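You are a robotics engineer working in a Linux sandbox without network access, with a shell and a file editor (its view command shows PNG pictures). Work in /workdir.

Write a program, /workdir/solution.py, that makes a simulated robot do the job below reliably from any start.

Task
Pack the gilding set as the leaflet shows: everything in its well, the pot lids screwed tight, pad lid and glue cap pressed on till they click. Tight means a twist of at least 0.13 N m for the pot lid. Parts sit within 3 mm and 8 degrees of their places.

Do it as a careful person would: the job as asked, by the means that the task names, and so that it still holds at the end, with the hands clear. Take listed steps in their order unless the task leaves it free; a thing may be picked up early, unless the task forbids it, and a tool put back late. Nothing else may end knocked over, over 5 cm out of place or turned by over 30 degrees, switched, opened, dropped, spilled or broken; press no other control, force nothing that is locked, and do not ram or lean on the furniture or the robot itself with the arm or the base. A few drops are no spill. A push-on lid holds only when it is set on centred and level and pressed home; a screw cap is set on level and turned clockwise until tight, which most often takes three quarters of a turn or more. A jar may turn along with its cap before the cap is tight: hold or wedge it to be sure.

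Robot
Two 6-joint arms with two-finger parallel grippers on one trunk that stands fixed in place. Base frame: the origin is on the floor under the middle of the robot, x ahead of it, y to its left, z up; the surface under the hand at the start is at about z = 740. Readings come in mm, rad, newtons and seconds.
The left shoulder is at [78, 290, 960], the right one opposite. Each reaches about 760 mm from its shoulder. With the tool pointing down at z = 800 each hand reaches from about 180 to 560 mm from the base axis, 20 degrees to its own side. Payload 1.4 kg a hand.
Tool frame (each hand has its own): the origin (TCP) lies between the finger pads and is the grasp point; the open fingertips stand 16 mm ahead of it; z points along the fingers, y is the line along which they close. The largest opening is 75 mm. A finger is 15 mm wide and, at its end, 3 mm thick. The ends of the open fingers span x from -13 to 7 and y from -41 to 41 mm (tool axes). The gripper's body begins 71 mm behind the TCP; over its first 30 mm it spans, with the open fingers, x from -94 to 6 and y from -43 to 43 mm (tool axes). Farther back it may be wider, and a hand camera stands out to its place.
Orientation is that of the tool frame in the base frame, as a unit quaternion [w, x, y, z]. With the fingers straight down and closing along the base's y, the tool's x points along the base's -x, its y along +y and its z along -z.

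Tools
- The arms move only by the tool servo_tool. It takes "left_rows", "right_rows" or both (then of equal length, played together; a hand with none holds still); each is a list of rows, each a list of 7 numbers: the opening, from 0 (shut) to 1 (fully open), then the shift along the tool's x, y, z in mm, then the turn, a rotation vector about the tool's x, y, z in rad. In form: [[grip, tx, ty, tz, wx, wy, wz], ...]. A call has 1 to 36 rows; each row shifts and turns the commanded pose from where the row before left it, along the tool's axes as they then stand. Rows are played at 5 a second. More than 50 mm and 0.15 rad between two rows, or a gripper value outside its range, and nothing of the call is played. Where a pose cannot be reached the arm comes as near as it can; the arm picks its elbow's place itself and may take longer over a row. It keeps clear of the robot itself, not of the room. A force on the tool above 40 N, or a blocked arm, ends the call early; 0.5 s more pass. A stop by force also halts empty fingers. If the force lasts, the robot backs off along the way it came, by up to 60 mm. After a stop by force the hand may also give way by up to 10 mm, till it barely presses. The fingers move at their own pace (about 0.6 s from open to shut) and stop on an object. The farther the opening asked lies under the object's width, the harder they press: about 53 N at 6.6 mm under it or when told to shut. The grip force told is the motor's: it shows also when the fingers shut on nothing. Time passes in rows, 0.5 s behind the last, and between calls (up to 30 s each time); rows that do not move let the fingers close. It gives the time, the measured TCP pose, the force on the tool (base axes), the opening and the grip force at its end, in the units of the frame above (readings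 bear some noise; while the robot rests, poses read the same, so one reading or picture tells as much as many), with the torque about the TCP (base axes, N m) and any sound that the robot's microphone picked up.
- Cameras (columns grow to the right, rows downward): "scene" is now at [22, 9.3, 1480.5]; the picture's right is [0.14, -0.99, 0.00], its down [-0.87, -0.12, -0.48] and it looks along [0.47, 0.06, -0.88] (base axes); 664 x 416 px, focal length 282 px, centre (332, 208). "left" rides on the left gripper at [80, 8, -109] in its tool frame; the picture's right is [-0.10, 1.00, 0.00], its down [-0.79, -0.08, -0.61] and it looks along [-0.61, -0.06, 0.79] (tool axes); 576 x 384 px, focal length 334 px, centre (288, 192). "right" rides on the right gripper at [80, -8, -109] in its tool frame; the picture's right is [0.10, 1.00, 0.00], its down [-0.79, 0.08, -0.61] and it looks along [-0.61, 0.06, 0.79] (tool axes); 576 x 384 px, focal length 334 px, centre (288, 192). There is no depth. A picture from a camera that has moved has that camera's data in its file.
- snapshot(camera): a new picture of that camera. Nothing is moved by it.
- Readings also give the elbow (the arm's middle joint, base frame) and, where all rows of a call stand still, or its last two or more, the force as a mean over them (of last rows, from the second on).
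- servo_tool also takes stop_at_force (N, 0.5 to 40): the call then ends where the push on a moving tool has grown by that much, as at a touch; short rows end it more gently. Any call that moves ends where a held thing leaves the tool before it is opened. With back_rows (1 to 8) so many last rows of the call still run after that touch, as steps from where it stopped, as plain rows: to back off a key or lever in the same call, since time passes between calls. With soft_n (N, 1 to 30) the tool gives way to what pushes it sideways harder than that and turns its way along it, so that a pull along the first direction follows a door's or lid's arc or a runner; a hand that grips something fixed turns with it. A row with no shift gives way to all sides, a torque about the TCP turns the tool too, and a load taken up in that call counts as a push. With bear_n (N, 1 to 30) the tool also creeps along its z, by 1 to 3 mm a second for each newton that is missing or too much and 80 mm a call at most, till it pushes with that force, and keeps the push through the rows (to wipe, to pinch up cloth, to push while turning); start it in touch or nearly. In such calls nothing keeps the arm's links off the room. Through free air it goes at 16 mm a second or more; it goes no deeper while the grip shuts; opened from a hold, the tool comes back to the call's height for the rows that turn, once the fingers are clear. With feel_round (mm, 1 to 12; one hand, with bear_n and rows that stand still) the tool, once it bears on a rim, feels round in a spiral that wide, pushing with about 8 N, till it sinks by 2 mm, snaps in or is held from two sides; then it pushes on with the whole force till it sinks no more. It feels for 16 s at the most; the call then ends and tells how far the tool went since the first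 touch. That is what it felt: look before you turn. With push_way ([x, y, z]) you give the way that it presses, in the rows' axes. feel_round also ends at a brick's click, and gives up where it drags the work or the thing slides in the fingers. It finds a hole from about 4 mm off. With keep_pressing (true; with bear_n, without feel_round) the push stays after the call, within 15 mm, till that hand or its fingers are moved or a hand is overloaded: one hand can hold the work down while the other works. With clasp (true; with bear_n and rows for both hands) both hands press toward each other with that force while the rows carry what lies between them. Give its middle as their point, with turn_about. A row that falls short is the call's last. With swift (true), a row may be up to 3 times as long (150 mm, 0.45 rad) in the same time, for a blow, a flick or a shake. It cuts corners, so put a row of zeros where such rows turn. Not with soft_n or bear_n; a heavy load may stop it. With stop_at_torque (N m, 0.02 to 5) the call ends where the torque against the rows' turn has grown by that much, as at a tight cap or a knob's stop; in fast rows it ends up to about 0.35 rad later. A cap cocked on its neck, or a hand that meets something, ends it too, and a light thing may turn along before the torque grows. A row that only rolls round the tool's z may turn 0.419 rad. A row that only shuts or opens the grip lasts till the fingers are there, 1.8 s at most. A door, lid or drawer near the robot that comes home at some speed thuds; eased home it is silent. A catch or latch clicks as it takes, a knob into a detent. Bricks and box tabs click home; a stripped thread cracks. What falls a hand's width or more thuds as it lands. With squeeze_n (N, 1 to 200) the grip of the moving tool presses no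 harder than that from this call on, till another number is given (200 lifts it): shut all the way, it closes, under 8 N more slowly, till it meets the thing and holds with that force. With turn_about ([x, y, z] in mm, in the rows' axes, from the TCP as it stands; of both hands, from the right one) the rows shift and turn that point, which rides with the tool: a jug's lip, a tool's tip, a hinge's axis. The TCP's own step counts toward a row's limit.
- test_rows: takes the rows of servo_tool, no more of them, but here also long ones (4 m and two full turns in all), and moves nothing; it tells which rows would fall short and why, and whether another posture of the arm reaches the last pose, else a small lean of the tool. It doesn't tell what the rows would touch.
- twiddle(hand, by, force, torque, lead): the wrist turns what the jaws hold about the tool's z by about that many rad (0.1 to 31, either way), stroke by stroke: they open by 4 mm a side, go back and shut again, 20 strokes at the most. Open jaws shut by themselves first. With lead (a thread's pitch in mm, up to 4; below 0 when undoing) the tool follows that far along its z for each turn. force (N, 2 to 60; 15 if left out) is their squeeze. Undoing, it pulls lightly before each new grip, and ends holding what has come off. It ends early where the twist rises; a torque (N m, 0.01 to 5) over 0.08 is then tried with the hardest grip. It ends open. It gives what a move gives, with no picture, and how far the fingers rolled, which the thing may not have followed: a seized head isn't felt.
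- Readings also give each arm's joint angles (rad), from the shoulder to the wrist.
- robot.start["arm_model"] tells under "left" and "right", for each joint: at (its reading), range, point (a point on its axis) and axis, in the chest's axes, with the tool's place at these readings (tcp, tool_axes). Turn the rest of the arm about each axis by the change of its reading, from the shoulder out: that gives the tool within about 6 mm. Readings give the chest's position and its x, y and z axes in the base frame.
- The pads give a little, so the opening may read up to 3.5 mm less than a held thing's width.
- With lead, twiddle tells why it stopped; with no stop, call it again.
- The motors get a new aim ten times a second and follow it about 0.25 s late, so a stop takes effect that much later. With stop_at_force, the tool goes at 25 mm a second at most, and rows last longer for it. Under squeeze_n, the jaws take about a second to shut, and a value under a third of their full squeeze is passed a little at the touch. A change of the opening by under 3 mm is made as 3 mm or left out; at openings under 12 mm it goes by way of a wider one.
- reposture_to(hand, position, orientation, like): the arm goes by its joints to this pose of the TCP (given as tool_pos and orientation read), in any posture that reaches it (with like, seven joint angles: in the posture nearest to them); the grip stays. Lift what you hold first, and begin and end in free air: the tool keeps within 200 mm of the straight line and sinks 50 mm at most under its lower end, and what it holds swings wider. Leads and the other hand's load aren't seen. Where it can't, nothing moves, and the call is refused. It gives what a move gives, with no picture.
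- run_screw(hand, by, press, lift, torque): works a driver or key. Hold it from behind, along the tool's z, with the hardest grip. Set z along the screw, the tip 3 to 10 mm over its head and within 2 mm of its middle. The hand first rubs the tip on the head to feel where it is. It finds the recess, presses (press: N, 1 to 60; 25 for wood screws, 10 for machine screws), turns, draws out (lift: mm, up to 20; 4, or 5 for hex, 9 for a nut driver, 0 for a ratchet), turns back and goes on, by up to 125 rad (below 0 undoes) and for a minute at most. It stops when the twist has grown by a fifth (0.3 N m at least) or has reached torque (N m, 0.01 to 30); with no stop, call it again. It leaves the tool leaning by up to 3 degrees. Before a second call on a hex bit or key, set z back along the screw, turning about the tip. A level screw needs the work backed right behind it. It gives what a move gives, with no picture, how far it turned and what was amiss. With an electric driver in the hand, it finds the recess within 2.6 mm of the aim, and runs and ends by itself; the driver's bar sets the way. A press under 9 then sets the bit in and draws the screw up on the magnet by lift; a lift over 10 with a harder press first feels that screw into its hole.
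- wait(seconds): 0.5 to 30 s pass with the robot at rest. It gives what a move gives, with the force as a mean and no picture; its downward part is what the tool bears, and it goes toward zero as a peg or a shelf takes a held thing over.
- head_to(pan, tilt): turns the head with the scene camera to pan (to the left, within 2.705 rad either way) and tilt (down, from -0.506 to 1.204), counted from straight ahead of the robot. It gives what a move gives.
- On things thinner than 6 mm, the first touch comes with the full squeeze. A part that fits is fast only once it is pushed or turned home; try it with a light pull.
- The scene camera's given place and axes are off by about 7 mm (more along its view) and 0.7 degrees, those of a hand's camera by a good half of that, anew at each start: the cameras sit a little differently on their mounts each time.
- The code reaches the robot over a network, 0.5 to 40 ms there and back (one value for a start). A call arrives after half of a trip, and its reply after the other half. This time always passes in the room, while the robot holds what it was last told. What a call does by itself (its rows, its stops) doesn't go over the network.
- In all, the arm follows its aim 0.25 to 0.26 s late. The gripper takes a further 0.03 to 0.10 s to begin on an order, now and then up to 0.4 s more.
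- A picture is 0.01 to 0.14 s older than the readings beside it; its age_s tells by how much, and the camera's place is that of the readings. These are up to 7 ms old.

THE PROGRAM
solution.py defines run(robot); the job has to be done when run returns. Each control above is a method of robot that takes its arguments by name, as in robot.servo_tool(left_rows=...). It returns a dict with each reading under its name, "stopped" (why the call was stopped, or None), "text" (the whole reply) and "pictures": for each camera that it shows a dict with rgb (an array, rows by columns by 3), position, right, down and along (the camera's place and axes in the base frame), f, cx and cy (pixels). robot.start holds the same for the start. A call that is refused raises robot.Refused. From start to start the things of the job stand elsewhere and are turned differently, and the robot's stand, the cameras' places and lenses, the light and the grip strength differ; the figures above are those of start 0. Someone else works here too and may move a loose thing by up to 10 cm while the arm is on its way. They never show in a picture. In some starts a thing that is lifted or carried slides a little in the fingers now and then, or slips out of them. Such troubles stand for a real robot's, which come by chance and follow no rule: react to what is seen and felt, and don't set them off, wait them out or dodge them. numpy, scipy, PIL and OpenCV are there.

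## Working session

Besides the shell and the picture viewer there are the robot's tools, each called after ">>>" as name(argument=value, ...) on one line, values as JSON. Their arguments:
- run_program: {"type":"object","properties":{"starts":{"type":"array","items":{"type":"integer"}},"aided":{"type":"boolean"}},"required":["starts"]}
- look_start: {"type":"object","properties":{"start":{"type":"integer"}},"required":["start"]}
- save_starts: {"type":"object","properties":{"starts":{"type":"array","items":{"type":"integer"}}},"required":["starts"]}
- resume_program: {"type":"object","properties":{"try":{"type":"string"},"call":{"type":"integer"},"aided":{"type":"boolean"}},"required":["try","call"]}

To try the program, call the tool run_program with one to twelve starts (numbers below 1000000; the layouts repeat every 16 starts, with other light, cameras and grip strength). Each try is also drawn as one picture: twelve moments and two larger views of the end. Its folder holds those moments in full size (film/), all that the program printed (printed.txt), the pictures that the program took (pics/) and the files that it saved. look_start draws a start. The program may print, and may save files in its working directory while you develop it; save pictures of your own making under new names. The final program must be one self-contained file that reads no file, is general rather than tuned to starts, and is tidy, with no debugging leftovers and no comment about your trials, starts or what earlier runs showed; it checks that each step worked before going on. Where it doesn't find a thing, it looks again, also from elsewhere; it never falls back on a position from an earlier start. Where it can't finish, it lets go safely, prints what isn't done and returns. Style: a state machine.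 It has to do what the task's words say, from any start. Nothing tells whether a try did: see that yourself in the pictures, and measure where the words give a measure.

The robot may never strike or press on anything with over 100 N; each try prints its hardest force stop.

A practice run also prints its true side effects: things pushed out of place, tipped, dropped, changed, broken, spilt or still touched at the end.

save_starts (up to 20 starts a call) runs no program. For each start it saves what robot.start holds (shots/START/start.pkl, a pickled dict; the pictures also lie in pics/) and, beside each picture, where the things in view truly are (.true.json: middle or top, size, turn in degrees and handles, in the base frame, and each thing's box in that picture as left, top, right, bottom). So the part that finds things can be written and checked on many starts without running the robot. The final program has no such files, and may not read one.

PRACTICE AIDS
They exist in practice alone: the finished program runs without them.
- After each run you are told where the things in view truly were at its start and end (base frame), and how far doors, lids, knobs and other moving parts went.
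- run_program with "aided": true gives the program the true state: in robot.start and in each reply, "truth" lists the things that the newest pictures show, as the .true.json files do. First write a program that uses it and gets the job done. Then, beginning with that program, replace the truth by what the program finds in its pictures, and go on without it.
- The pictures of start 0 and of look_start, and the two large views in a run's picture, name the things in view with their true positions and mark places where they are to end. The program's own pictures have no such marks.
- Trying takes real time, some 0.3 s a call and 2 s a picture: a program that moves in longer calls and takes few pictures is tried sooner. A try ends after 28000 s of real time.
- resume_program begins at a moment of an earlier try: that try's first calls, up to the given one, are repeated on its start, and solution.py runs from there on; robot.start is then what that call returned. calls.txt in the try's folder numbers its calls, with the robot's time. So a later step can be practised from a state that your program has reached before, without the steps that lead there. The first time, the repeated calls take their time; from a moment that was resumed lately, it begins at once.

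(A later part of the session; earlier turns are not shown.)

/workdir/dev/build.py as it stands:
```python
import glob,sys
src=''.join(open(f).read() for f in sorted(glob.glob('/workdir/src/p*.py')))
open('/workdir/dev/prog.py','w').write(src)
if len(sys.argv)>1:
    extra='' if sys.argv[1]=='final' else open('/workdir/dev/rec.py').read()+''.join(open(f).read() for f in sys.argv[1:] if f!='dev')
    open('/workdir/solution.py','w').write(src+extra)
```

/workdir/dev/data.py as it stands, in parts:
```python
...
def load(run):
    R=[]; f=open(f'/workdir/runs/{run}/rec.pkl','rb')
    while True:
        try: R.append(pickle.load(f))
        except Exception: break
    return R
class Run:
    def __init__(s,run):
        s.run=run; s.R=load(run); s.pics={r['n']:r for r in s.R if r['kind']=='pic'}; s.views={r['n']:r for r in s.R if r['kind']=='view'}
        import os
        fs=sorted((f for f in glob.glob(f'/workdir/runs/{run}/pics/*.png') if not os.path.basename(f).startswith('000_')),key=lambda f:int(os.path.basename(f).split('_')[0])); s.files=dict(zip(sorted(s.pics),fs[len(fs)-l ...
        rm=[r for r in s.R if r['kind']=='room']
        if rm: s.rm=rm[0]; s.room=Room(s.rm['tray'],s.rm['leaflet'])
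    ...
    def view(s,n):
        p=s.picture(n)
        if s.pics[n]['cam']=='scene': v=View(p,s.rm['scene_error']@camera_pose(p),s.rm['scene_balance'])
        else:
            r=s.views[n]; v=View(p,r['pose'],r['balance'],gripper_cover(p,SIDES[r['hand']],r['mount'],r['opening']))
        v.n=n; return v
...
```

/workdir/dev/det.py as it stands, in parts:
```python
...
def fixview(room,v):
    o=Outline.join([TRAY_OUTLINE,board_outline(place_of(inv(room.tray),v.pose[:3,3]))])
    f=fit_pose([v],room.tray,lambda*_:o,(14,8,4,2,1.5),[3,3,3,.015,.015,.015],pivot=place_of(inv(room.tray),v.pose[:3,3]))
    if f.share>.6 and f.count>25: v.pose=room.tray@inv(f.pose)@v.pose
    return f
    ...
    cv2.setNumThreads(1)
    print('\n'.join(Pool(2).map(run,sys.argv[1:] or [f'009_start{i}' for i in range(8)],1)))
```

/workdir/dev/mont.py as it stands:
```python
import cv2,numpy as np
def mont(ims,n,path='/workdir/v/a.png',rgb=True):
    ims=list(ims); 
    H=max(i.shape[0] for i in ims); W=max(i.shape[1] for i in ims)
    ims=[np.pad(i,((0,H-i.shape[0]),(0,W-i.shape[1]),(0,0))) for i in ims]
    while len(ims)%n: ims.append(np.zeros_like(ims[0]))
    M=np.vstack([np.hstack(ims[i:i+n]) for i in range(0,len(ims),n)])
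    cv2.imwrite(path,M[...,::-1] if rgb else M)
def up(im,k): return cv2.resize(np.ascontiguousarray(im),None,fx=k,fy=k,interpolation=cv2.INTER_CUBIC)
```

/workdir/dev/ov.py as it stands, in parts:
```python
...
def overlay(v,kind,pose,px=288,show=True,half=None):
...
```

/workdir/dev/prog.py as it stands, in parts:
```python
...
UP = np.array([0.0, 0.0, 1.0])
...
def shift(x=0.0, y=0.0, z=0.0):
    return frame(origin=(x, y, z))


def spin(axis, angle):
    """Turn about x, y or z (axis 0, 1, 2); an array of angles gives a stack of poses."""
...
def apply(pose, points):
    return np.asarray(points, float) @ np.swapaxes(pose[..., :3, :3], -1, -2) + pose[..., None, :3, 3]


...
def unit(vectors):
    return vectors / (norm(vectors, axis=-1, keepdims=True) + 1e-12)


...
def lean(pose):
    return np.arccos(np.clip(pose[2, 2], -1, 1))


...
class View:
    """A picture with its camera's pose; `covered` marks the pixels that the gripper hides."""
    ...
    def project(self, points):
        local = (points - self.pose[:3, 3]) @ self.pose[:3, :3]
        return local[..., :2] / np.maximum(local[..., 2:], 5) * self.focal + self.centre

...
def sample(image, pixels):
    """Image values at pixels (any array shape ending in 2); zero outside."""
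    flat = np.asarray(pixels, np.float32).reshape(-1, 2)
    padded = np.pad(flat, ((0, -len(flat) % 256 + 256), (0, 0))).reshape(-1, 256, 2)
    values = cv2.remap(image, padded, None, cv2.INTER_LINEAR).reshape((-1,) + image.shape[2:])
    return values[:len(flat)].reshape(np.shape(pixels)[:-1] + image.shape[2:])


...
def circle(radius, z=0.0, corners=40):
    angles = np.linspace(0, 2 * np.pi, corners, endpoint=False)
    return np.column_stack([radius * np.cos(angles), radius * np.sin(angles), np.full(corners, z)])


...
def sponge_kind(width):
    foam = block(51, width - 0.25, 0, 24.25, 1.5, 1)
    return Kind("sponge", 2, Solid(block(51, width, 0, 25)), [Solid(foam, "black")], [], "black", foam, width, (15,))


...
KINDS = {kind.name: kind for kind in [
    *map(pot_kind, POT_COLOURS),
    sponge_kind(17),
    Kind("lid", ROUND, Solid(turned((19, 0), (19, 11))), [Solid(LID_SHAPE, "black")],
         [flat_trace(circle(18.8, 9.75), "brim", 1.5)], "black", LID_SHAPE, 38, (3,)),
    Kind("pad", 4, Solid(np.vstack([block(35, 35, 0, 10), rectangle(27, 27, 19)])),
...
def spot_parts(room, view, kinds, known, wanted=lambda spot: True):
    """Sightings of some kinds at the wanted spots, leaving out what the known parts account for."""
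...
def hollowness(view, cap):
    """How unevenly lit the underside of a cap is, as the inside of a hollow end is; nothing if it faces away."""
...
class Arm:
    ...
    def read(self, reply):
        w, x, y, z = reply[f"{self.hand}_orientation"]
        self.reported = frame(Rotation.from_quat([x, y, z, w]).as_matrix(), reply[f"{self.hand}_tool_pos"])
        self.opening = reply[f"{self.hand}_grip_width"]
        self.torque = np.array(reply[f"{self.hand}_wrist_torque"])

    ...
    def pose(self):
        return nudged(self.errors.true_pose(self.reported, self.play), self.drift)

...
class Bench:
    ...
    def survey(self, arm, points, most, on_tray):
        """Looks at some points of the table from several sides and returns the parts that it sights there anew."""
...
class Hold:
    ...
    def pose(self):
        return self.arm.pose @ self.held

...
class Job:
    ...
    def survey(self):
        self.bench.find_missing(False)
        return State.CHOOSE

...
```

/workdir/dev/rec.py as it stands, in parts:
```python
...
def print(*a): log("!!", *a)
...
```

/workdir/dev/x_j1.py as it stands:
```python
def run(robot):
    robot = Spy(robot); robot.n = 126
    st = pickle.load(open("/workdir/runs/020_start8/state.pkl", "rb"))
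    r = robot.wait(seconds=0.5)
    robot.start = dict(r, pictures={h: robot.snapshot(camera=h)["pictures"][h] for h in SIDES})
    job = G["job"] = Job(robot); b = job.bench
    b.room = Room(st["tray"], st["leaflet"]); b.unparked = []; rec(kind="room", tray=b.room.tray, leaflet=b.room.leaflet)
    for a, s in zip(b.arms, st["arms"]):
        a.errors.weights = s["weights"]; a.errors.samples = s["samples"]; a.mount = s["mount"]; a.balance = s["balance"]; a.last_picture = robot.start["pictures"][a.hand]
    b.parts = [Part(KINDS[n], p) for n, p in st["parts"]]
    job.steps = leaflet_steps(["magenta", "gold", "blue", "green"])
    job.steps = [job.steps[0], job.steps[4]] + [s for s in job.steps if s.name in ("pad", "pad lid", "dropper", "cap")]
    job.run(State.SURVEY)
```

```bash
cd /workdir; wc runs/021_start8/log.txt; head -150 runs/021_start8/log.txt | cut -c1-210
```

```text
  266  4356 22403 runs/021_start8/log.txt
SURVEY [129] t279 real188 
   adopted [('dropper', 1.07)] missing []
   adopted [] missing []
   adopted [] missing []
CHOOSE [150] t322 real221 
INSPECT [150] t322 real221 magenta pot into its well
   again magenta pot v153 drift [ 0.4  0.1  0.6 -0.  -0.1  0.1] r1.00 moved 0 est-true [-0.6 -0.4 -0.4] tilt 1/0 yaw 33/-59
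   plan left final True pitch 0 z 31 to [476.4 272.6 756. ] margins 4.4 9.4
PICK [153] t333 real229 magenta pot into its well
   keep magenta pot v155 drift [-0.5 -0.  -0.1  0.  -0.2 -0.1] True r0.94 est-true [-0.3 -0.1 -0.7] tilt 1/0 yaw 31/-59
   keep magenta pot v158 drift [ 0.8 -0.4  0.2 -0.1 -0.3 -0.2] True r0.97 est-true [-0.2  0.2 -1. ] tilt 2/0 yaw 32/-59
   gripped 35.3 off plan [ 0.1 -0.  -1.7  0.   0.1 -0. ]
   watch magenta pot v162 drift [ 0.6  0.3 -0.8  0.1 -0.3  0. ] s0.71 n170 moved [-0.5  0.   1.8 -0.1  0.3 -0. ] est-true [ 0.6  0.9 -3.6] tilt 2/1 yaw 32/-58
INSERT [162] t348 real242 magenta pot into its well
   watch magenta pot v164 drift [-0.1 -0.4  0.3 -0.2  0.2 -0. ] s0.74 n177 moved [ 0.5 -0.  -0.6 -0.1  0.5  0. ] est-true [ 0.3 -1.1 -1.3] tilt 0/2 yaw -90/180
   watch magenta pot v166 drift [-0.3  0.4  0.1 -0.1  0.   0.1] s0.78 n181 moved [ 0.3 -0.  -0.5 -0.1  0.3 -0.1] est-true [ 0.5 -0.1 -1.2] tilt 9/7 yaw -89/180
   watch magenta pot v168 drift [-0.   0.9  0.  -0.1 -0.1  0.1] s0.74 n171 moved [ 0.   0.  -0.1 -0.1  0.2 -0. ] est-true [ 0.4  0.5 -0.7] tilt 9/7 yaw -89/180
     push [170] [-0.  -0.  -0.7] err [ 2.1  1.6 10.   6.4 -6.7 -0. ] F [0.2 1.2 1.8] T [0.02 0.04 0.01] w 35.3
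     push [171] [-0.8 -0.9 -0.7] err [-1.3 -2.7  8.5  6.1 -6.2 -0.3] F [-0.4  0.3  0.9] T [-0.03 -0.01 -0.03] w 35.3
     push [172] [-0.6 -0.6 -1. ] err [-1.8 -1.5 -0.9  0.2 -0.1 -0.2] F [-1.7  0.9 -0.4] T [ 0.07 -0.03  0.01] w 35.3
     push [173] [-0. -0. -3.] err [-1.  -0.8 -1.1  0.3 -0.2 -0.2] F [-1.6  0.6  2.9] T [ 0.08 -0.08  0.01] w 35.3
     push [174] [-0.  -0.  -0.4] err [-1.  -0.4 -0.7  0.4 -0.3 -0.2] F [ 2.2 -0.8  0.6] T [-0.01  0.   -0.01] w 35.3
CHECK [176] t368 real272 magenta pot into its well
   sits magenta pot v177 drift [ 0.5  1.4 -0.3 -0.3  0.4  0. ] True [r1.02 e12.5 [-0.3 -0.2 -0.3] 1] [r1.14 e14.6 [-0.4 -0.4 -1.3] 2] [r1.07 e13.3 [-0.3 -0.4 -1.2] 2] [r0.33 e2.2 [ 0.2 -2.4  3.9] 7] est-true [1
CHOOSE [177] t368 real273 magenta pot into its well
INSPECT [177] t368 real273 lid onto the magenta pot
   again lid v179 drift [-0.7 -0.6 -0.7  0.1  0.1  0.1] r0.90 moved 1 est-true [ 0.6 -0.1  0.1] tilt 0/0 yaw 1/-98
   plan left final True pitch 20 z 20 to [476.4 272.6 776.5] margins 3.2 11.4
PICK [179] t370 real275 lid onto the magenta pot
   keep lid v181 drift [-1.1  0.4 -0.4 -0.1 -0.   0.2] True r0.92 est-true [ 1.5 -0.1  0.2] tilt 0/0 yaw 4/-98
   keep lid v184 drift [-0.6 -0.2 -0.6 -0.1 -0.1  0.3] True r0.78 est-true [2.1 0.2 0.2] tilt 0/0 yaw 5/-98
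   gripped 36.9 off plan [-0.5 -0.  -0.6  0.1  0.2  0.2]
   watch lid v189 drift [-0.8 -0.6 -1.3 -0.1 -0.2  0.3] s0.78 n73 moved [-0.7 -0.1 -0.9  0.  -0.3 -0. ] est-true [ 1.6  0.4 -0.1] tilt 0/1 yaw 6/-98
COVER [189] t384 real289 lid onto the magenta pot
   watch lid v191 drift [-0.2  1.6 -0.3 -0.   0.3  0.1] s0.55 n52 moved [ 0.1 -0.  -0.1  0.  -0.  -0. ] est-true [ 0.6 -0.1 -0.9] tilt 1/1 yaw -89/168
   watch lid v193 drift [ 0.6  1.5 -0.1 -0.   0.1  0.1] s0.54 n51 moved [ 0.  -0.  -0.1  0.   0.  -0. ] est-true [ 1.5 -0.1 -0.9] tilt 1/1 yaw -90/167
   watch lid v195 drift [ 0.5  1.5 -0.  -0.   0.   0.1] s0.45 n43 moved [-0.  -0.1  0.   0.   0.1 -0. ] est-true [ 0.8 -0.4 -0.5] tilt 0/0 yaw -90/167
     push [196] [-0.  -0.  -0.3] err [-1.  -1.6  6.6  0.2  0.1 -0.3] F [-0.6  0.8  0.8] T [-0.01  0.01 -0.02] w 36.9
     push [197] [-0.  -0.  -0.7] err [-0.3 -2.5  2.2  0.1  0.1 -0.2] F [-1.5 -0.4  1.5] T [ 0.   -0.04 -0.01] w 36.9
     push [198] [-0.  -0.  -2.5] err [-0.4 -2.2  2.   0.2  0.1 -0.3] F [-1.6  0.2  2.8] T [-0.03 -0.02 -0.01] w 36.9
     push [199] [-0.  -0.  -0.4] err [-0.3 -2.2  2.7  0.4  0.1 -0. ] F [ 1.6  0.1 -0.3] T [-0.08 -0.09 -0.04] w 36.9
SCREW [201] t402 real318 lid onto the magenta pot
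     turn [204] 2 err [-0.5 -0.4  1.7 -0.1  0.1 -0. ] F [0.5 0.5 0.1] T [-0.03  0.02  0.  ] w 49.8
     turn [205] 2 err [-0.2 -0.4  0.4 -0.1  0.1 -0. ] F [0.1 0.2 0.7] T [-0.06  0.04 -0.01] w 49.8
     turn [207] 1 err [-0.  -0.2 -0.  -0.1 -0.1  0. ] F [0.7 0.2 1.3] T [ 0.03  0.03 -0.02] w 49.8
     turn [209] 17 err [-0.2 -1.3 -2.2 -0.1  0.2  1.1] F [2.6 0.  2.9] T [-0.04  0.02  0.04] w 36.9
     turn [210] 1 err [ 0.  -1.5  0.  -0.1  0.1 -2.4] F [-1.8  0.7  3.1] T [-0.07 -0.1   0.06] w 36.9
     turn [211] 1 err [ 0.4 -0.9 -0.2  0.3  0.1 -2.4] F [ 1.1 -0.5  3.6] T [-0.12 -0.05  0.02] w 36.9
     turn [212] 1 err [-0.5  0.9  0.7  0.3 -0.2  0.2] F [ 2.3 -0.1 -0.1] T [-0.08 -0.02  0.01] w 36.9
     turn [214] 17 err [-4.9  0.4 -5.1  0.5  1.1 -0.3] F [-7.7 -0.8  0.1] T [-0.03 -0.03  0.03] w 49.8
     turn [215] 1 err [ 0.4  0.1 -0.8  0.3  0.  -0. ] F [ 0.  -0.6 -1.2] T [ 0.05 -0.02 -0.01] w 49.8
     turn [217] 1 err [ 0.8  0.4  0.2 -0.  -0.3  0.1] F [ 2.9  0.  -0.4] T [ 0.04  0.03 -0.02] w 49.8
     turn [219] 17 err [-0.1  1.  -0.6 -0.8 -0.1  1. ] F [ 6.  -1.7  1.5] T [0.04 0.06 0.08] w 36.4
     turn [220] 1 err [ 0.6 -1.2 -0.2 -0.2  0.1 -2.3] F [ 0.1 -0.6  1.4] T [0.03 0.03 0.04] w 36.4
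     turn [221] 1 err [-0.1 -0.5  0.1  0.   0.1 -2.1] F [0.2 0.3 1.4] T [ 0.02 -0.06  0.01] w 36.4
     turn [222] 1 err [ 0.   0.2  0.1 -0.   0.   0.1] F [ 1.8  0.  -0.3] T [ 0.05 -0.01  0.  ] w 36.4
     turn [224] 17 err [-1.3 -0.8  1.2 -0.4  0.2 -0.4] F [ 2.1  0.3 -1. ] T [ 0.03  0.03 -0.03] w 50.4
     turn [225] 1 err [-0.3 -0.2  1.7 -0.4 -0.2  0.3] F [ 0.9 -0.4  0. ] T [-0.03  0.04  0.01] w 50.4
     turn [227] 1 err [-0.8 -0.1  1.7 -0.  -0.3  0.2] F [-0.5 -0.5  0.1] T [-0.04  0.03  0.01] w 50.4
     turn [228] 1 err [ 0.1  0.2  1.   0.1 -0.1  0.3] F [-2.3  0.1 -0.4] T [0.01 0.   0.02] w 50.4
     turn [230] 17 err [-0.7  0.6 -1.7 -0.4  0.3  2.2] F [ 0.5 -0.4  3.5] T [ 0.06 -0.08  0.28] w 36.6
     turn [231] 1 err [ 0.8 -1.1 -0.1 -0.   0.2 -1.3] F [-2.1  0.2  3.7] T [-0.02 -0.07  0.28] w 36.5
     turn [232] 1 err [ 0.1  0.   0.1  0.2  0.3 -0.9] F [-2.2  1.   3.2] T [-0.03 -0.1   0.34] w 36.4
     turn [233] 1 err [-0.1  0.4  0.4  0.1  0.   0.6] F [-2.2  0.3 -0.8] T [-0.01 -0.04  0.13] w 36.4
     turn [235] 5 err [-1.   0.5 -6.2  0.2  0.6 -0.2] F [-0.7  0.4 -0.1] T [-0.02 -0.03  0.  ] w 50.4
CHECK [235] t477 real451 lid onto the magenta pot
   sits lid v236 drift [-0.3  0.6 -0.  -0.1  0.3  0.2] True [r0.65 e5.7 [0.1 0.4 0. ] 1] [r0.59 e4.3 [ 0.5 -1.7 -3.4] 3] [r0.56 e4.8 [-0.1 -0.   1.3] 7] [r0.22 e1.1 [-0.1  1.1  6.5] 2] est-true [0.1 0.5 0. ] ti
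CHOOSE [236] t477 real452 lid onto the magenta pot
INSPECT [236] t477 real452 pad into its well
   again pad v239 drift [ 0.3  2.2 -1.1  0.1  0.   0. ] r0.93 moved 3 est-true [-0.2 -0.8  0.6] tilt 0/0 yaw 45/44
   plan right final False pitch 20 z 23 to [318.3 137.6 751. ] margins 5.4 6.2
PICK [239] t485 real458 pad into its well
   keep pad v241 unplaced drift [0. 0. 0. 0. 0. 0.] True r0.99 est-true [ 0.6 -3.7  1.1] tilt 0/0 yaw 45/44
   keep pad v246 drift [ 0.7  2.1 -1.2  0.3  0.2 -0. ] True r1.03 est-true [ 1.1 -1.3  0.9] tilt 0/0 yaw 44/44
   gripped 34.0 off plan [-0.   0.  -0.7 -0.  -0.2  0. ]
   watch pad v252 drift [ 0.3  2.  -1.4  0.4  0.3 -0. ] s0.87 n103 moved [ 0.2  0.   0.1 -0.  -0.3 -0. ] est-true [ 1.  -1.3  0.9] tilt 1/1 yaw 44/44
SET_DOWN [252] t498 real471 pad into its well
   watch pad v255 drift [ 0.6 -1.8 -0.6 -0.2 -0.1  0.1] s0.94 n110 moved [ 0.1  0.1 -0.1 -0.   0.1 -0.2] est-true [ 0.1 -0.6  0.3] tilt 1/1 yaw 150/150
   watch pad v257 drift [ 0.7 -1.7 -0.7 -0.2 -0.1  0.1] s0.90 n104 moved [ 0.  -0.  -0.1 -0.1  0.   0. ] est-true [ 0.3 -0.8  0.3] tilt 0/0 yaw 151/150
     push [260] [-0.  -0.  -1.5] err [-0.  -1.7 -0.6 -0.1  0.1 -0.3] F [-0.4  1.4  3.2] T [-0.09 -0.02  0.02] w 34.0
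     push [261] [-0.  -0.  -0.4] err [ 1.1 -2.4 -0.1 -0.2 -0.1 -0.5] F [-1.2 -0.9  0.5] T [ 0.01 -0.01  0.02] w 34.0
CHOOSE [263] t512 real488 pad into its well
INSPECT [263] t512 real488 pad into its well
   again pad v266 drift [-0.5 -0.4 -0.1 -0.1 -0.2  0.2] r1.00 moved 2 est-true [-0.9 -1.1  0.6] tilt 0/0 yaw 149/149
   plan left final True pitch 0 z 22 to [401.9 213.1 763. ] margins 6.3 10.3
PICK [266] t523 real499 pad into its well
   keep pad v268 drift [-0.  -0.7  0.7 -0.2  0.   0.1] True r0.97 est-true [-0.6 -0.9  1.1] tilt 0/0 yaw 150/149
   keep pad v271 drift [-0.1 -1.8  0.5 -0.1  0.1  0. ] True r1.03 est-true [-0.9 -1.2  0.9] tilt 1/0 yaw 150/149
   gripped 34.3 off plan [ 0.1  0.  -1.5 -0.   0.2 -0. ]
   watch pad v274 drift [-0.2 -1.3  0.6 -0.1  0.1  0.1] s0.96 n113 moved [-0.7 -0.   0.2  0.   0.   0.2] est-true [-0.2 -0.7  0.5] tilt 1/0 yaw 149/149
INSERT [274] t534 real511 pad into its well
   watch pad v276 drift [-0.5 -0.6  0.   0.1 -0.2  0.2] s0.97 n116 moved [-0.1 -0.1  0.  -0.  -0.3  0. ] est-true [-0.6 -0.5 -0.2] tilt 1/1 yaw -90/-90
   watch pad v278 drift [-0.1 -0.5  0.2  0.1 -0.1  0.1] s0.88 n119 moved [-0.3 -0.1  0.4  0.  -0.5  0. ] est-true [ 0.3 -0.6 -0.7] tilt 9/9 yaw -89/-89
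   watch pad v280 drift [ 0.5 -0.1 -0.1  0.  -0.2  0.2] s0.76 n104 moved [-0.1 -0.   0.1  0.  -0.2  0. ] est-true [ 0.7 -0.6 -0.5] tilt 9/9 yaw -89/-89
     push [281] [-0.  -0.  -0.7] err [-1.7 -1.   0.3 -6.4  6.4  0.1] F [-1.7  0.2 -0.2] T [0.01 0.04 0.  ] w 34.3
     push [282] [ 0.8  0.9 -0.7] err [ 2.6  1.6 -0.2 -6.1  5.7 -0.2] F [ 4.8 -0.6  0.5] T [0.02 0.04 0.02] w 34.3
     push [283] [ 0.6  0.6 -1. ] err [ 2.2  1.2  0.1 -0.1  0.2 -0.2] F [ 2.1 -1.   1.4] T [ 0.   -0.03 -0.04] w 34.3
     push [284] [-0. -0. -3.] err [ 1.7  0.4  0.1 -0.2 -0.2 -0.3] F [ 1.3 -0.1  4.5] T [ 0.03 -0.03 -0.02] w 34.3
     push [285] [-0.  -0.  -0.4] err [ 1.7  0.3  0.4 -0.2 -0.2 -0.3] F [-0.3  0.4  1.6] T [-0.02 -0.05  0.04] w 34.3
CHECK [287] t552 real543 pad into its well
   sits pad v288 drift [-0.7 -0.6 -0.1  0.1 -0.2  0.1] True [r0.75 e8.1 [ 0.5 -0.   0.5] 0] [r0.89 e10.0 [-0.9 -0.   2.9] 3] [r0.90 e10.1 [-0.9 -0.   2.9] 3] [r0.67 e6.5 [1.8 0.  3.9] 6] est-true [-1.2 -0.8  0.
CHOOSE [288] t552 real543 pad into its well
INSPECT [288] t552 real543 pad lid onto the pad
   again pad lid v291 drift [ 2.5  1.2  1.4  0.4 -0.2 -0.1] r0.95 moved 0 est-true [ 1.  -1.  -0.6] tilt 1/0 yaw 34/34
   plan left final True pitch 30 z 20 to [401.9 213.1 772.6] margins 6.3 9.9
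PICK [291] t561 real550 pad lid onto the pad
   keep pad lid v294 drift [ 1.   0.9  0.1  0.1 -0.1  0.1] True r1.02 est-true [ 0.2 -0.3  0.1] tilt 1/0 yaw 34/34
   keep pad lid v297 drift [ 1.5  1.4 -0.2  0.2 -0.1  0.1] True r1.05 est-true [-0.3  0.2  0.4] tilt 0/0 yaw 34/34
   gripped 34.5 off plan [-1.   0.  -1.3 -0.   0.2 -0. ]
   watch pad lid v301 drift [ 1.4  1.7 -1.1  0.2 -0.1  0.2] s0.89 n92 moved [-0.3 -0.1 -0.5 -0.  -0.2  0.1] est-true [-0.1 -0.1  0.4] tilt 0/0 yaw 33/33
COVER [301] t579 real567 pad lid onto the pad
   watch pad lid v303 drift [-0.4 -0.1  0.1 -0.   0.2  0.2] s0.92 n96 moved [-0.3 -0.1  0.5 -0.1  0.3  0.2] est-true [-0.  -1.1  0.1] tilt 1/1 yaw 0/0
   watch pad lid v305 drift [ 0.1 -0.   0.6 -0.   0.   0.2] s0.81 n85 moved [-0.1  0.   0.1 -0.1 -0.2 -0. ] est-true [-0.9 -0.6 -0. ] tilt 1/1 yaw -0/0
   watch pad lid v307 drift [ 0.1  0.5  0.3 -0.   0.   0.3] s0.86 n89 moved [ 0.2  0.  -0.2 -0.  -0.  -0.1] est-true [-0.6 -0.5 -0.2] tilt 0/0 yaw 0/0
     push [309] [-0.  -0.  -0.3] err [ 0.6 -0.1  6.3 -0.  -0.2  0. ] F [ 0.2  0.1 -0.4] T [-0.02  0.02 -0.01] w 34.5
     push [310] [-0.  -0.  -0.7] err [ 0.2  0.1  3.3  0.2 -0.1 -0.2] F [0.3 0.3 0.1] T [-0.01  0.   -0.01] w 34.5
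     push [311] [-0.  -0.  -2.5] err [ 0.2  0.8  1.6  0.3  0.1 -0.3] F [3.5 0.1 1.6] T [0.04 0.03 0.04] w 34.5
PRESS [311] t592 real588 pad lid onto the pad
     push [312] [-0. -0. -5.] err [-0.2  1.6  1.   0.6  0.2 -0.3] F [-1.1  0.   4.7] T [-0.09  0.    0.01] w 34.5
     push [313] [-0. -0. -8.] err [-0.8  1.5  0.6  0.7  0.2 -0.5] F [-0.4 -0.6  8.2] T [-0.07 -0.01  0.01] w 34.5
     push [314] [ -0.  -0. -11.] err [-0.5  1.8 -0.   0.8  0.1 -0.6] F [ 0.6  0.6 13.2] T [-0.03 -0.02 -0.03] w 34.5
     push [315] [ -0.  -0. -14.] err [-0.1  2.  -0.3  0.8  0.1 -0.7] F [ 1.2 -0.1 14.5] T [-0.02 -0.04  0.03] w 34.5
  [316 599.1] servo_tool {} STOP: None | heard: snap
     push [316] [ -0.  -0. -17.] err [-0.7  1.9 -1.3  0.8  0.1 -0.9] F [-0.3  0.1 16.4] T [-0.13 -0.04  0.02] w 34.5
     push [317] [ -0.  -0. -20.] err [-0.3  2.  -1.6  0.9  0.1 -0.9] F [ 0.5  0.1 20.2] T [-0.16 -0.03 -0.03] w 34.5
     push [318] [ -0.  -0. -23.] err [-1.7  2.2 -2.5  0.9  0.1 -1. ] F [-0.2  0.2 23.1] T [-0.21 -0.15  0.04] w 34.5
     push [319] [ -0.  -0. -26.] err [-2.8  2.7 -3.8  1.1  0.4 -1.1] F [-0.6  0.7 26.7] T [-0.26 -0.22 -0.01] w 34.5
     push [320] [ -0.  -0. -29.] err [-5.   3.1 -7.3  1.2  0.9 -1.1] F [-0.2  0.1 27.7] T [-0.18 -0.27 -0.04] w 34.5
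     push [321] [-0. -0. -1.] err [ 0.1 -0.7 -0.2  0.3 -0.1 -1. ] F [4.9 1.3 5.2] T [ 0.01  0.09 -0.08] w 34.5
     push [322] [-0.  -0.  -0.4] err [-0.1 -0.6 -0.1  0.4  0.1 -1.2] F [ 1.4 -0.4  1.6] T [ 0.02 -0.02 -0.02] w 34.5
!! pad lid onto the pad: no click
CHOOSE [324] t611 real631 pad lid onto the pad
INSPECT [324] t611 real631 pad lid onto the pad
   again pad lid v326 drift [-0.7  0.5  0.5 -0.1  0.2  0.3] None est-true [-1.3 -1.5 -0.5] tilt 0/0 yaw -1/-1
   again pad lid v328 drift [-1.4 -2.   0.   0.1 -0.2  0. ] None est-true [-1.3 -1.5 -0.5] tilt 0/0 yaw -1/-1
   again pad lid v330 drift [-0.7 -0.7  0.4 -0.1  0.1  0.1] None est-true [-1.3 -1.5 -0.5] tilt 0/0 yaw -1/-1
SEARCH [330] t622 real642 pad lid onto the pad
   adopted [] missing ['pad lid']
   adopted [] missing ['pad lid']
   adopted [] missing ['pad lid']
   adopted [] missing ['pad lid']
CHOOSE [434] t853 real835 pad lid onto the pad
SEARCH [434] t853 real835 pad lid onto the pad
   again pad lid v468 drift [ 1.3  0.7 -1.1  0.2  0.1  0.2] None 
   again pad lid v471 drift [ 1.2  0.  -0.3  0.  -0.1 -0. ] None 
   again pad lid v473 drift [-0.5  0.7  1.7  0.6 -0.3  0. ] None est-true [-205.  -284.7  -52.4] tilt 31/0 yaw -105/-1
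   adopted [] missing ['pad lid']
   again pad lid v506 unplaced drift [0. 0. 0. 0. 0. 0.] None est-true [ 253.1 -101.2  -33. ] tilt 0/0 yaw 3/-1
   again pad lid v508 drift [ 0.4  0.   0.9  0.1 -0.1  0.1] r0.63 moved 10 est-true [ 247.6 -109.1  -33.9] tilt 8/0 yaw -4/-1
   again pad lid v510 drift [ 1.1 -0.3 -2.3  0.3  0.6  0.1] None est-true [ 247.6 -109.1  -33.9] tilt 8/0 yaw -4/-1
```

```bash
cd /workdir && sed -n '150,400p' runs/021_start8/log.txt | grep -v "again pad lid\|adopted\|CHOOSE" | cut -c1-200; cat runs/021_start8/printed.txt | head
```

```text
INSPECT [510] t1022 real985 pad lid onto the pad
SEARCH [516] t1040 real1001 pad lid onto the pad
SEARCH [626] t1283 real1215 pad lid onto the pad
SEARCH [735] t1536 real1423 pad lid onto the pad
SEARCH [835] t1750 real1600 pad lid onto the pad
INSPECT [944] t1993 real1809 dropper into its well
   again dropper v946 drift [ 0.4  0.  -0.4  0.1 -0.   0.1] r0.75 moved 1 est-true [-0.9 -1.   0.1] tilt 1/0 yaw 1/152
   again dropper v948 drift [-1.  -1.  -0.3  0.1 -0.2 -0.1] r0.85 moved 1 est-true [-0.4 -1.1 -0. ] tilt 0/0 yaw -3/152
   plan left final True pitch 0 z 38 to [403.8  86.6 756. ] margins 4.6 6.9
PICK [948] t2005 real1819 dropper into its well
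   keep dropper v950 drift [-0.7  1.  -0.5  0.4 -0.  -0.1] True r0.63 est-true [-0.2 -0.8 -0. ] tilt 0/0 yaw 1/152
   keep dropper v953 drift [ 0.8 -0.1 -0.8  0.1 -0.3  0.1] True r0.91 est-true [-0.2 -0.4 -0.2] tilt 0/0 yaw 7/152
   gripped 23.1 off plan [0.3 0.  1.6 0.  0.1 0.1]
   watch dropper v960 drift [ 0.6 -0.4 -1.2 -0.  -0.2  0. ] s0.97 n100 moved [-0.5  0.   0.7 -0.7  0.   0. ] est-true [ 0.1  0.  -1.5] tilt 1/2 yaw 7/151
INSERT [960] t2020 real1833 dropper into its well
   watch dropper v962 drift [-0.4 -0.5  0.1  0.  -0.1  0.2] s1.00 n100 moved [ 0.3 -0.1 -0.4 -0.5  0.2  0. ] est-true [ 0.  -0.8 -0.3] tilt 1/1 yaw -90/54
   watch dropper v964 drift [ 0.1 -0.1 -0.2 -0.1  0.1  0.3] s1.02 n102 moved [ 0.2  0.  -0.3 -0.1  0.  -0. ] est-true [-0.4 -1.7  0.2] tilt 9/9 yaw -89/55
   watch dropper v966 drift [ 0.1 -0.2 -0.3  0.   0.   0.3] s1.02 n102 moved [ 0.1 -0.  -0.2 -0.   0.  -0. ] est-true [ 0.1 -1.   0.2] tilt 9/9 yaw -89/55
     push [967] [-0.  -0.  -0.7] err [ 0.7  1.6  7.9  6.9 -6.5 -0.1] F [ 1.  -1.1  1.7] T [ 0.   -0.01 -0.01] w 23.0
     push [968] [-0.8 -0.9 -0.7] err [-2.6 -1.8  3.8  6.6 -6.3 -0.3] F [1.9 1.1 0.6] T [0.01 0.01 0.  ] w 23.0
     push [969] [-0.6 -0.6 -1. ] err [-1.5 -1.3 -0.   0.5 -0.6 -0.3] F [-2.4  1.3  1.1] T [ 0.07 -0.08 -0.02] w 23.0
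     push [970] [-0. -0. -3.] err [-0.4 -0.6 -0.1  0.6 -0.5 -0.3] F [-3.1  1.   3.3] T [-0.01 -0.08 -0.01] w 22.9
     push [971] [-0.  -0.  -0.4] err [-0.7 -0.5  0.2  0.7 -0.6 -0.3] F [ 1.6 -1.7  2.3] T [-0.02 -0.02  0.  ] w 22.9
CHECK [973] t2038 real1865 dropper into its well
   sits dropper v974 drift [ 0.  -0.  -0.5  0.1 -0.   0.2] True [r0.55 e5.1 [-0.2 -0.4  0.1] 0] [r0.56 e5.3 [-0.4 -0.2  0.7] 0] [r0.56 e5.1 [-0.4 -0.3  0.6] 0] [r0.23 e1.5 [-0.3 -0.4  8.2] 4] est-true
INSPECT [974] t2038 real1866 cap onto the dropper
   again cap v976 drift [ 1.   0.1 -2.2  0.1  0.6  0.2] r1.02 moved 1 est-true [ 1.2 -1.   0. ] tilt 90/89 yaw 66/65
   plan None
!! cap onto the dropper: no way to grip it
INSPECT [980] t2049 real1876 cap onto the dropper
   again cap v982 drift [ 1.  -0.6 -1.9  0.2  0.6  0.1] r1.04 moved 0 est-true [ 1.1 -1.1  0. ] tilt 90/89 yaw 66/65
   plan None
!! cap onto the dropper: no way to grip it
INSPECT [986] t2059 real1885 cap onto the dropper
   again cap v988 drift [ 0.3 -0.7 -1.6  0.2  0.7  0.1] r1.04 moved 0 est-true [ 1.1 -1.1  0.1] tilt 91/89 yaw 66/65
   plan None
!! cap onto the dropper: no way to grip it
INSPECT [992] t2069 real1895 cap onto the dropper
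   again cap v994 drift [ 0.7 -0.  -2.   0.2  0.7  0.1] r0.99 moved 0 est-true [ 1.1 -1.1  0.1] tilt 91/89 yaw 66/65
   plan None
!! cap onto the dropper: no way to grip it
INSPECT [998] t2080 real1905 cap onto the dropper
   again cap v1000 drift [ 0.4 -0.9 -1.8  0.2  0.7  0. ] r1.02 moved 0 est-true [ 1.2 -1.1  0. ] tilt 90/89 yaw 66/65
   plan None
!! cap onto the dropper: no way to grip it
INSPECT [1004] t2090 real1914 cap onto the dropper
   again cap v1006 drift [ 1.1  0.3 -2.2  0.2  0.7  0.2] r1.02 moved 0 est-true [ 1.2 -1.   0. ] tilt 90/89 yaw 66/65
   plan None
!! cap onto the dropper: no way to grip it
INSPECT [1010] t2100 real1923 cap onto the dropper
   again cap v1012 drift [ 0.8  0.2 -1.9  0.3  0.6  0.2] r1.04 moved 0 est-true [ 1.2 -1.   0. ] tilt 91/89 yaw 66/65
   plan None
!! cap onto the dropper: no way to grip it
INSPECT [1016] t2110 real1932 cap onto the dropper
   again cap v1018 drift [ 0.8 -0.  -2.2  0.3  0.6  0.1] r1.00 moved 0 est-true [ 1.1 -1.   0.1] tilt 91/89 yaw 66/65
   plan None
!! cap onto the dropper: no way to grip it
INSPECT [1022] t2120 real1941 cap onto the dropper
   again cap v1024 drift [ 0.5  0.2 -2.5  0.3  0.7  0.2] r1.04 moved 0 est-true [ 1.1 -1.1  0.1] tilt 91/89 yaw 66/65
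   plan None
!! cap onto the dropper: no way to grip it
REVIEW [1028] t2130 real1949 cap onto the dropper
FINISH [1028] t2130 real1949 cap onto the dropper
!! Not done: pad lid onto the pad
!! Not done: cap onto the dropper
```

```bash
cd /workdir/dev && python - <<'E'
s=open('data.py').read()
s=s.replace("""        import os
        fs=sorted(""","""        import os
        s.placed={r['n']:r['pose'] for r in s.R if r['kind']=='placed'}; s.fits=[r for r in s.R if r['kind']=='fit']
        fs=sorted(""")
s=s.replace("""        rm=[r for r in s.R""","""        if os.path.isdir(f'/workdir/runs/{run}/p'): s.files={n:f'/workdir/runs/{run}/p/{n}.png' for n in s.pics}
        rm=[r for r in s.R""")
s=s.replace("v=View(p,r['pose'],r['balance']","v=View(p,s.placed.get(n,r['pose']),r['balance']")
s+='''
import io,types
def checkpoint(run,n,name):
    class U(pickle.Unpickler):
        def persistent_load(s,i):
            if i=='robot': return types.SimpleNamespace(Refused=KeyError)
            return getattr(prog,i[1]) if i[0]=='class' else KINDS[i[1]] if KINDS[i[1]].width==i[2] else sponge_kind(i[2])
    return U(open(f'/workdir/runs/{run}/ck/{n}_{name}.pkl','rb')).load()
'''
open('data.py','w').write(s)
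E
cat > fv.py <<'E'
# fv.py run n n n ... : overlays of the fits at these views (suffix r = raw too)
from ov import *
import sys
R=Run(sys.argv[1]); ims=[]
for a in sys.argv[2:]:
    n=int(a.rstrip('rf')); v=R.view(n)
    if a.endswith('f'): ims.append(np.clip(v.rgb,0,255).astype(np.uint8)); continue
    f=[f for f in R.fits if f['n']==n][-1]; k=KINDS[f['name']]; k=k if k.width==f['width'] else sponge_kind(f['width'])
    if a.endswith('r'): ims.append(overlay(v,k,f['pose'],260,False,half=42))
    ims.append(overlay(v,k,f['pose'],260,half=42)); cv2.putText(ims[-1],str(n),(3,14),0,.5,(255,255,0))
mont(ims,3 if any(a.endswith('f') for a in sys.argv[2:]) else 6)
E
python build.py; cat > c23.py <<'E'
from ov import *
R=Run('021_start8'); ims=[]
for n in (195,236,307,326,328,330,974,950):
    f=[f for f in R.fits if f['n']==n][-1]; k=KINDS[f['name']]; v=R.view(n)
    ims+= [overlay(v,k,f['pose'],240,False,half=40),overlay(v,k,f['pose'],240,half=40)]
f=[f for f in R.fits if f['n']==976][-1]
for n in (978,980):
    v=R.view(n); ims.append(overlay(v,KINDS['cap'],f['pose'],240,False,half=20)); print([hollowness(v,e) for e in (f['pose'],f['pose']@shift(z=22)@spin(0,np.pi))])
mont(ims,6)
print(f['pose'],R.room.leaflet[:3,3],R.room.board[:3,3])
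E
python c23.py
```

```text
[np.float32(0.13426945), 0.0]
[np.float32(0.11684348), 0.0]
[[  0.4    0.     0.92 573.63]
 [  0.92  -0.    -0.4   61.05]
 [  0.     1.    -0.   748.08]
 [  0.     0.     0.     1.  ]] [632.18 201.37 740.  ] [402.79 168.94 751.  ]
```

View /workdir/v/a.png

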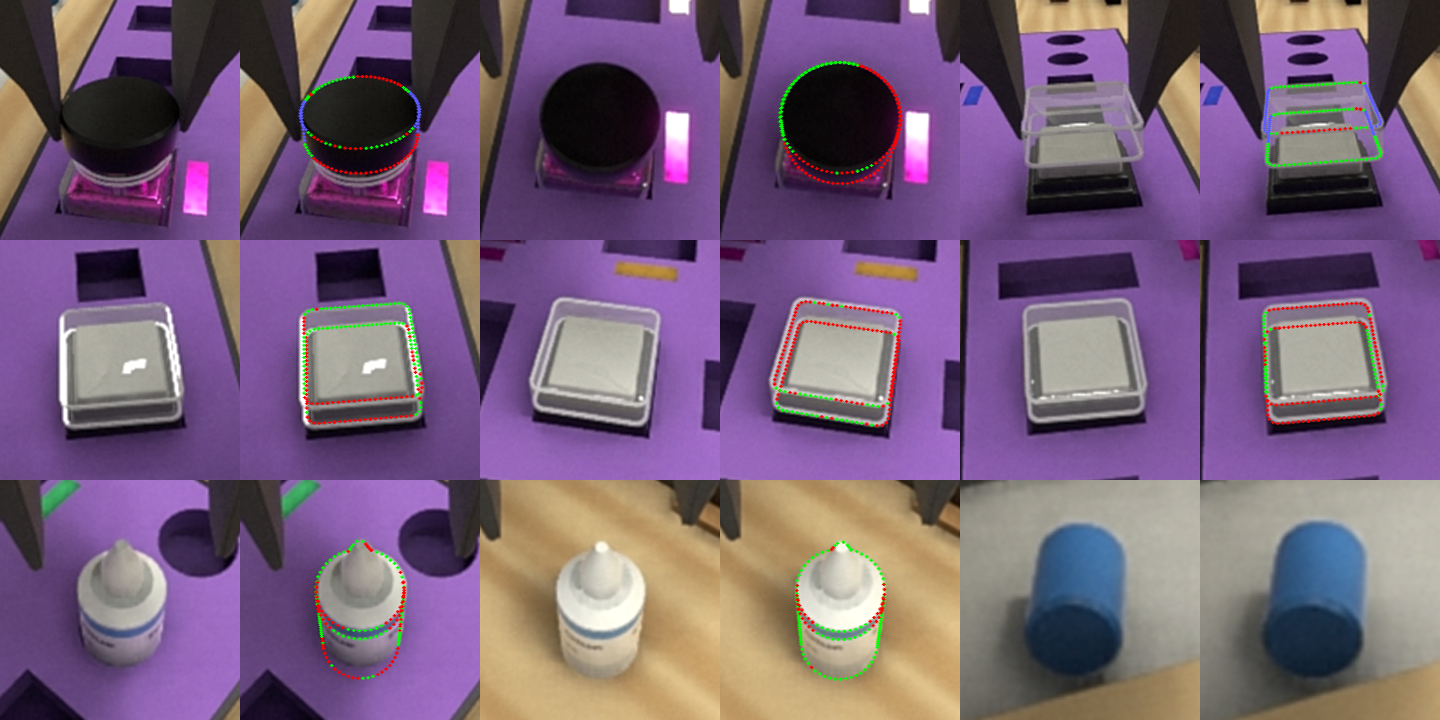

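```bash
cd /workdir/dev && cat > c24.py <<'E'
from ov import *
from det import fixview
import glob
def one(i):
    r=Run(i); out=[]
    for n in r.survey():
        v=r.view(n); fixview(r.room,v)
        S=[s for s in spot_parts(r.room,v,[KINDS['cap']],[]) if s.rating>.85 and lean(s.pose)>1]
        for s in S:
            d=v.pose[:3,3]-s.middle; c=unit(d)@s.pose[:3,2]
            if abs(c)>.35:
                P=s.pose if c<0 else s.pose@shift(z=22)@spin(0,np.pi)
                im=overlay(v,s.kind,P,160,False,half=19); cv2.putText(im,f'{i[-1]}/{n} c{abs(c):.2f} d{norm(d):.0f}',(2,12),0,.4,(255,0,0)); out.append(im)
    return out
from multiprocessing import Pool
cv2.setNumThreads(1)
ims=sum(Pool(2).map(one,[f'009_start{i}' for i in range(8)]+['020_start8']),[])
mont(ims[:40],8)
E
python c24.py
```

```text
(no output)
```

View /workdir/v/a.png

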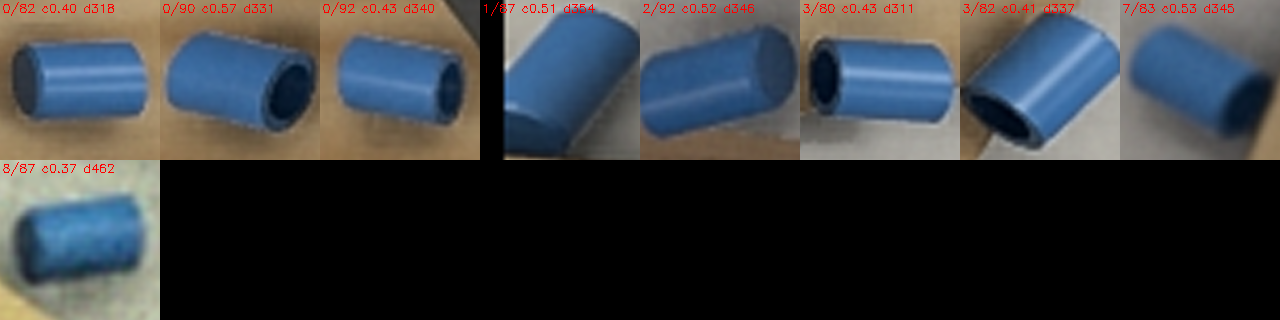

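```bash
cd /workdir/dev && cat > c25.py <<'E'
from ov import *
from det import fixview
def meas(v,P):
    b=lambda pts:sample(v.rgb[...,2],v.project(apply(P,pts)))
    c=np.median(b(np.vstack([circle(r,corners=10) for r in (1.5,3,4.2)]))); ring=np.median(b(circle(6.9,corners=24)))
    up=P[:3,:3].T@UP; side=np.median(b([up*7.7+[0,0,z] for z in range(4,19,2)]))
    return f"c/ring {c/ring:.2f} c/side {c/side:.2f}"
for i,n,lab in [(0,82,'closed'),(0,90,'open'),(0,92,'open'),(1,87,'closed'),(2,92,'closed'),(3,80,'open'),(3,82,'open'),(7,83,'open?')]+[('020_start8',110,'closed'),('021_start8',978,'closed'),('021_start8',980,'closed'),('021_start8',976,'?')]:
    r=Run(f'009_start{i}' if isinstance(i,int) else i); v=r.view(n); fixview(r.room,v)
    for s in spot_parts(r.room,v,[KINDS['cap']],[]):
        if s.rating>.85:
            c=unit(v.pose[:3,3]-s.middle)@s.pose[:3,2]; P=s.pose if c<0 else s.pose@shift(z=22)@spin(0,np.pi)
            print(i,n,lab,round(abs(c),2),meas(v,P))
E
python c25.py
```

```text
0 82 closed 0.4 c/ring 0.90 c/side 0.39
0 90 open 0.57 c/ring 0.58 c/side 0.30
0 92 open 0.43 c/ring 0.73 c/side 0.38
1 87 closed 0.51 c/ring 1.70 c/side 0.44
2 92 closed 0.52 c/ring 0.91 c/side 0.62
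3 80 open 0.43 c/ring 0.56 c/side 0.17
3 82 open 0.41 c/ring 0.43 c/side 0.16
7 83 open? 0.53 c/ring 0.71 c/side 0.30
020_start8 110 closed 0.8 c/ring 1.02 c/side 0.43
021_start8 978 closed 0.8 c/ring 0.95 c/side 0.38
021_start8 980 closed 0.8 c/ring 1.05 c/side 0.40
021_start8 976 ? 0.22 c/ring 1.00 c/side 0.56
```

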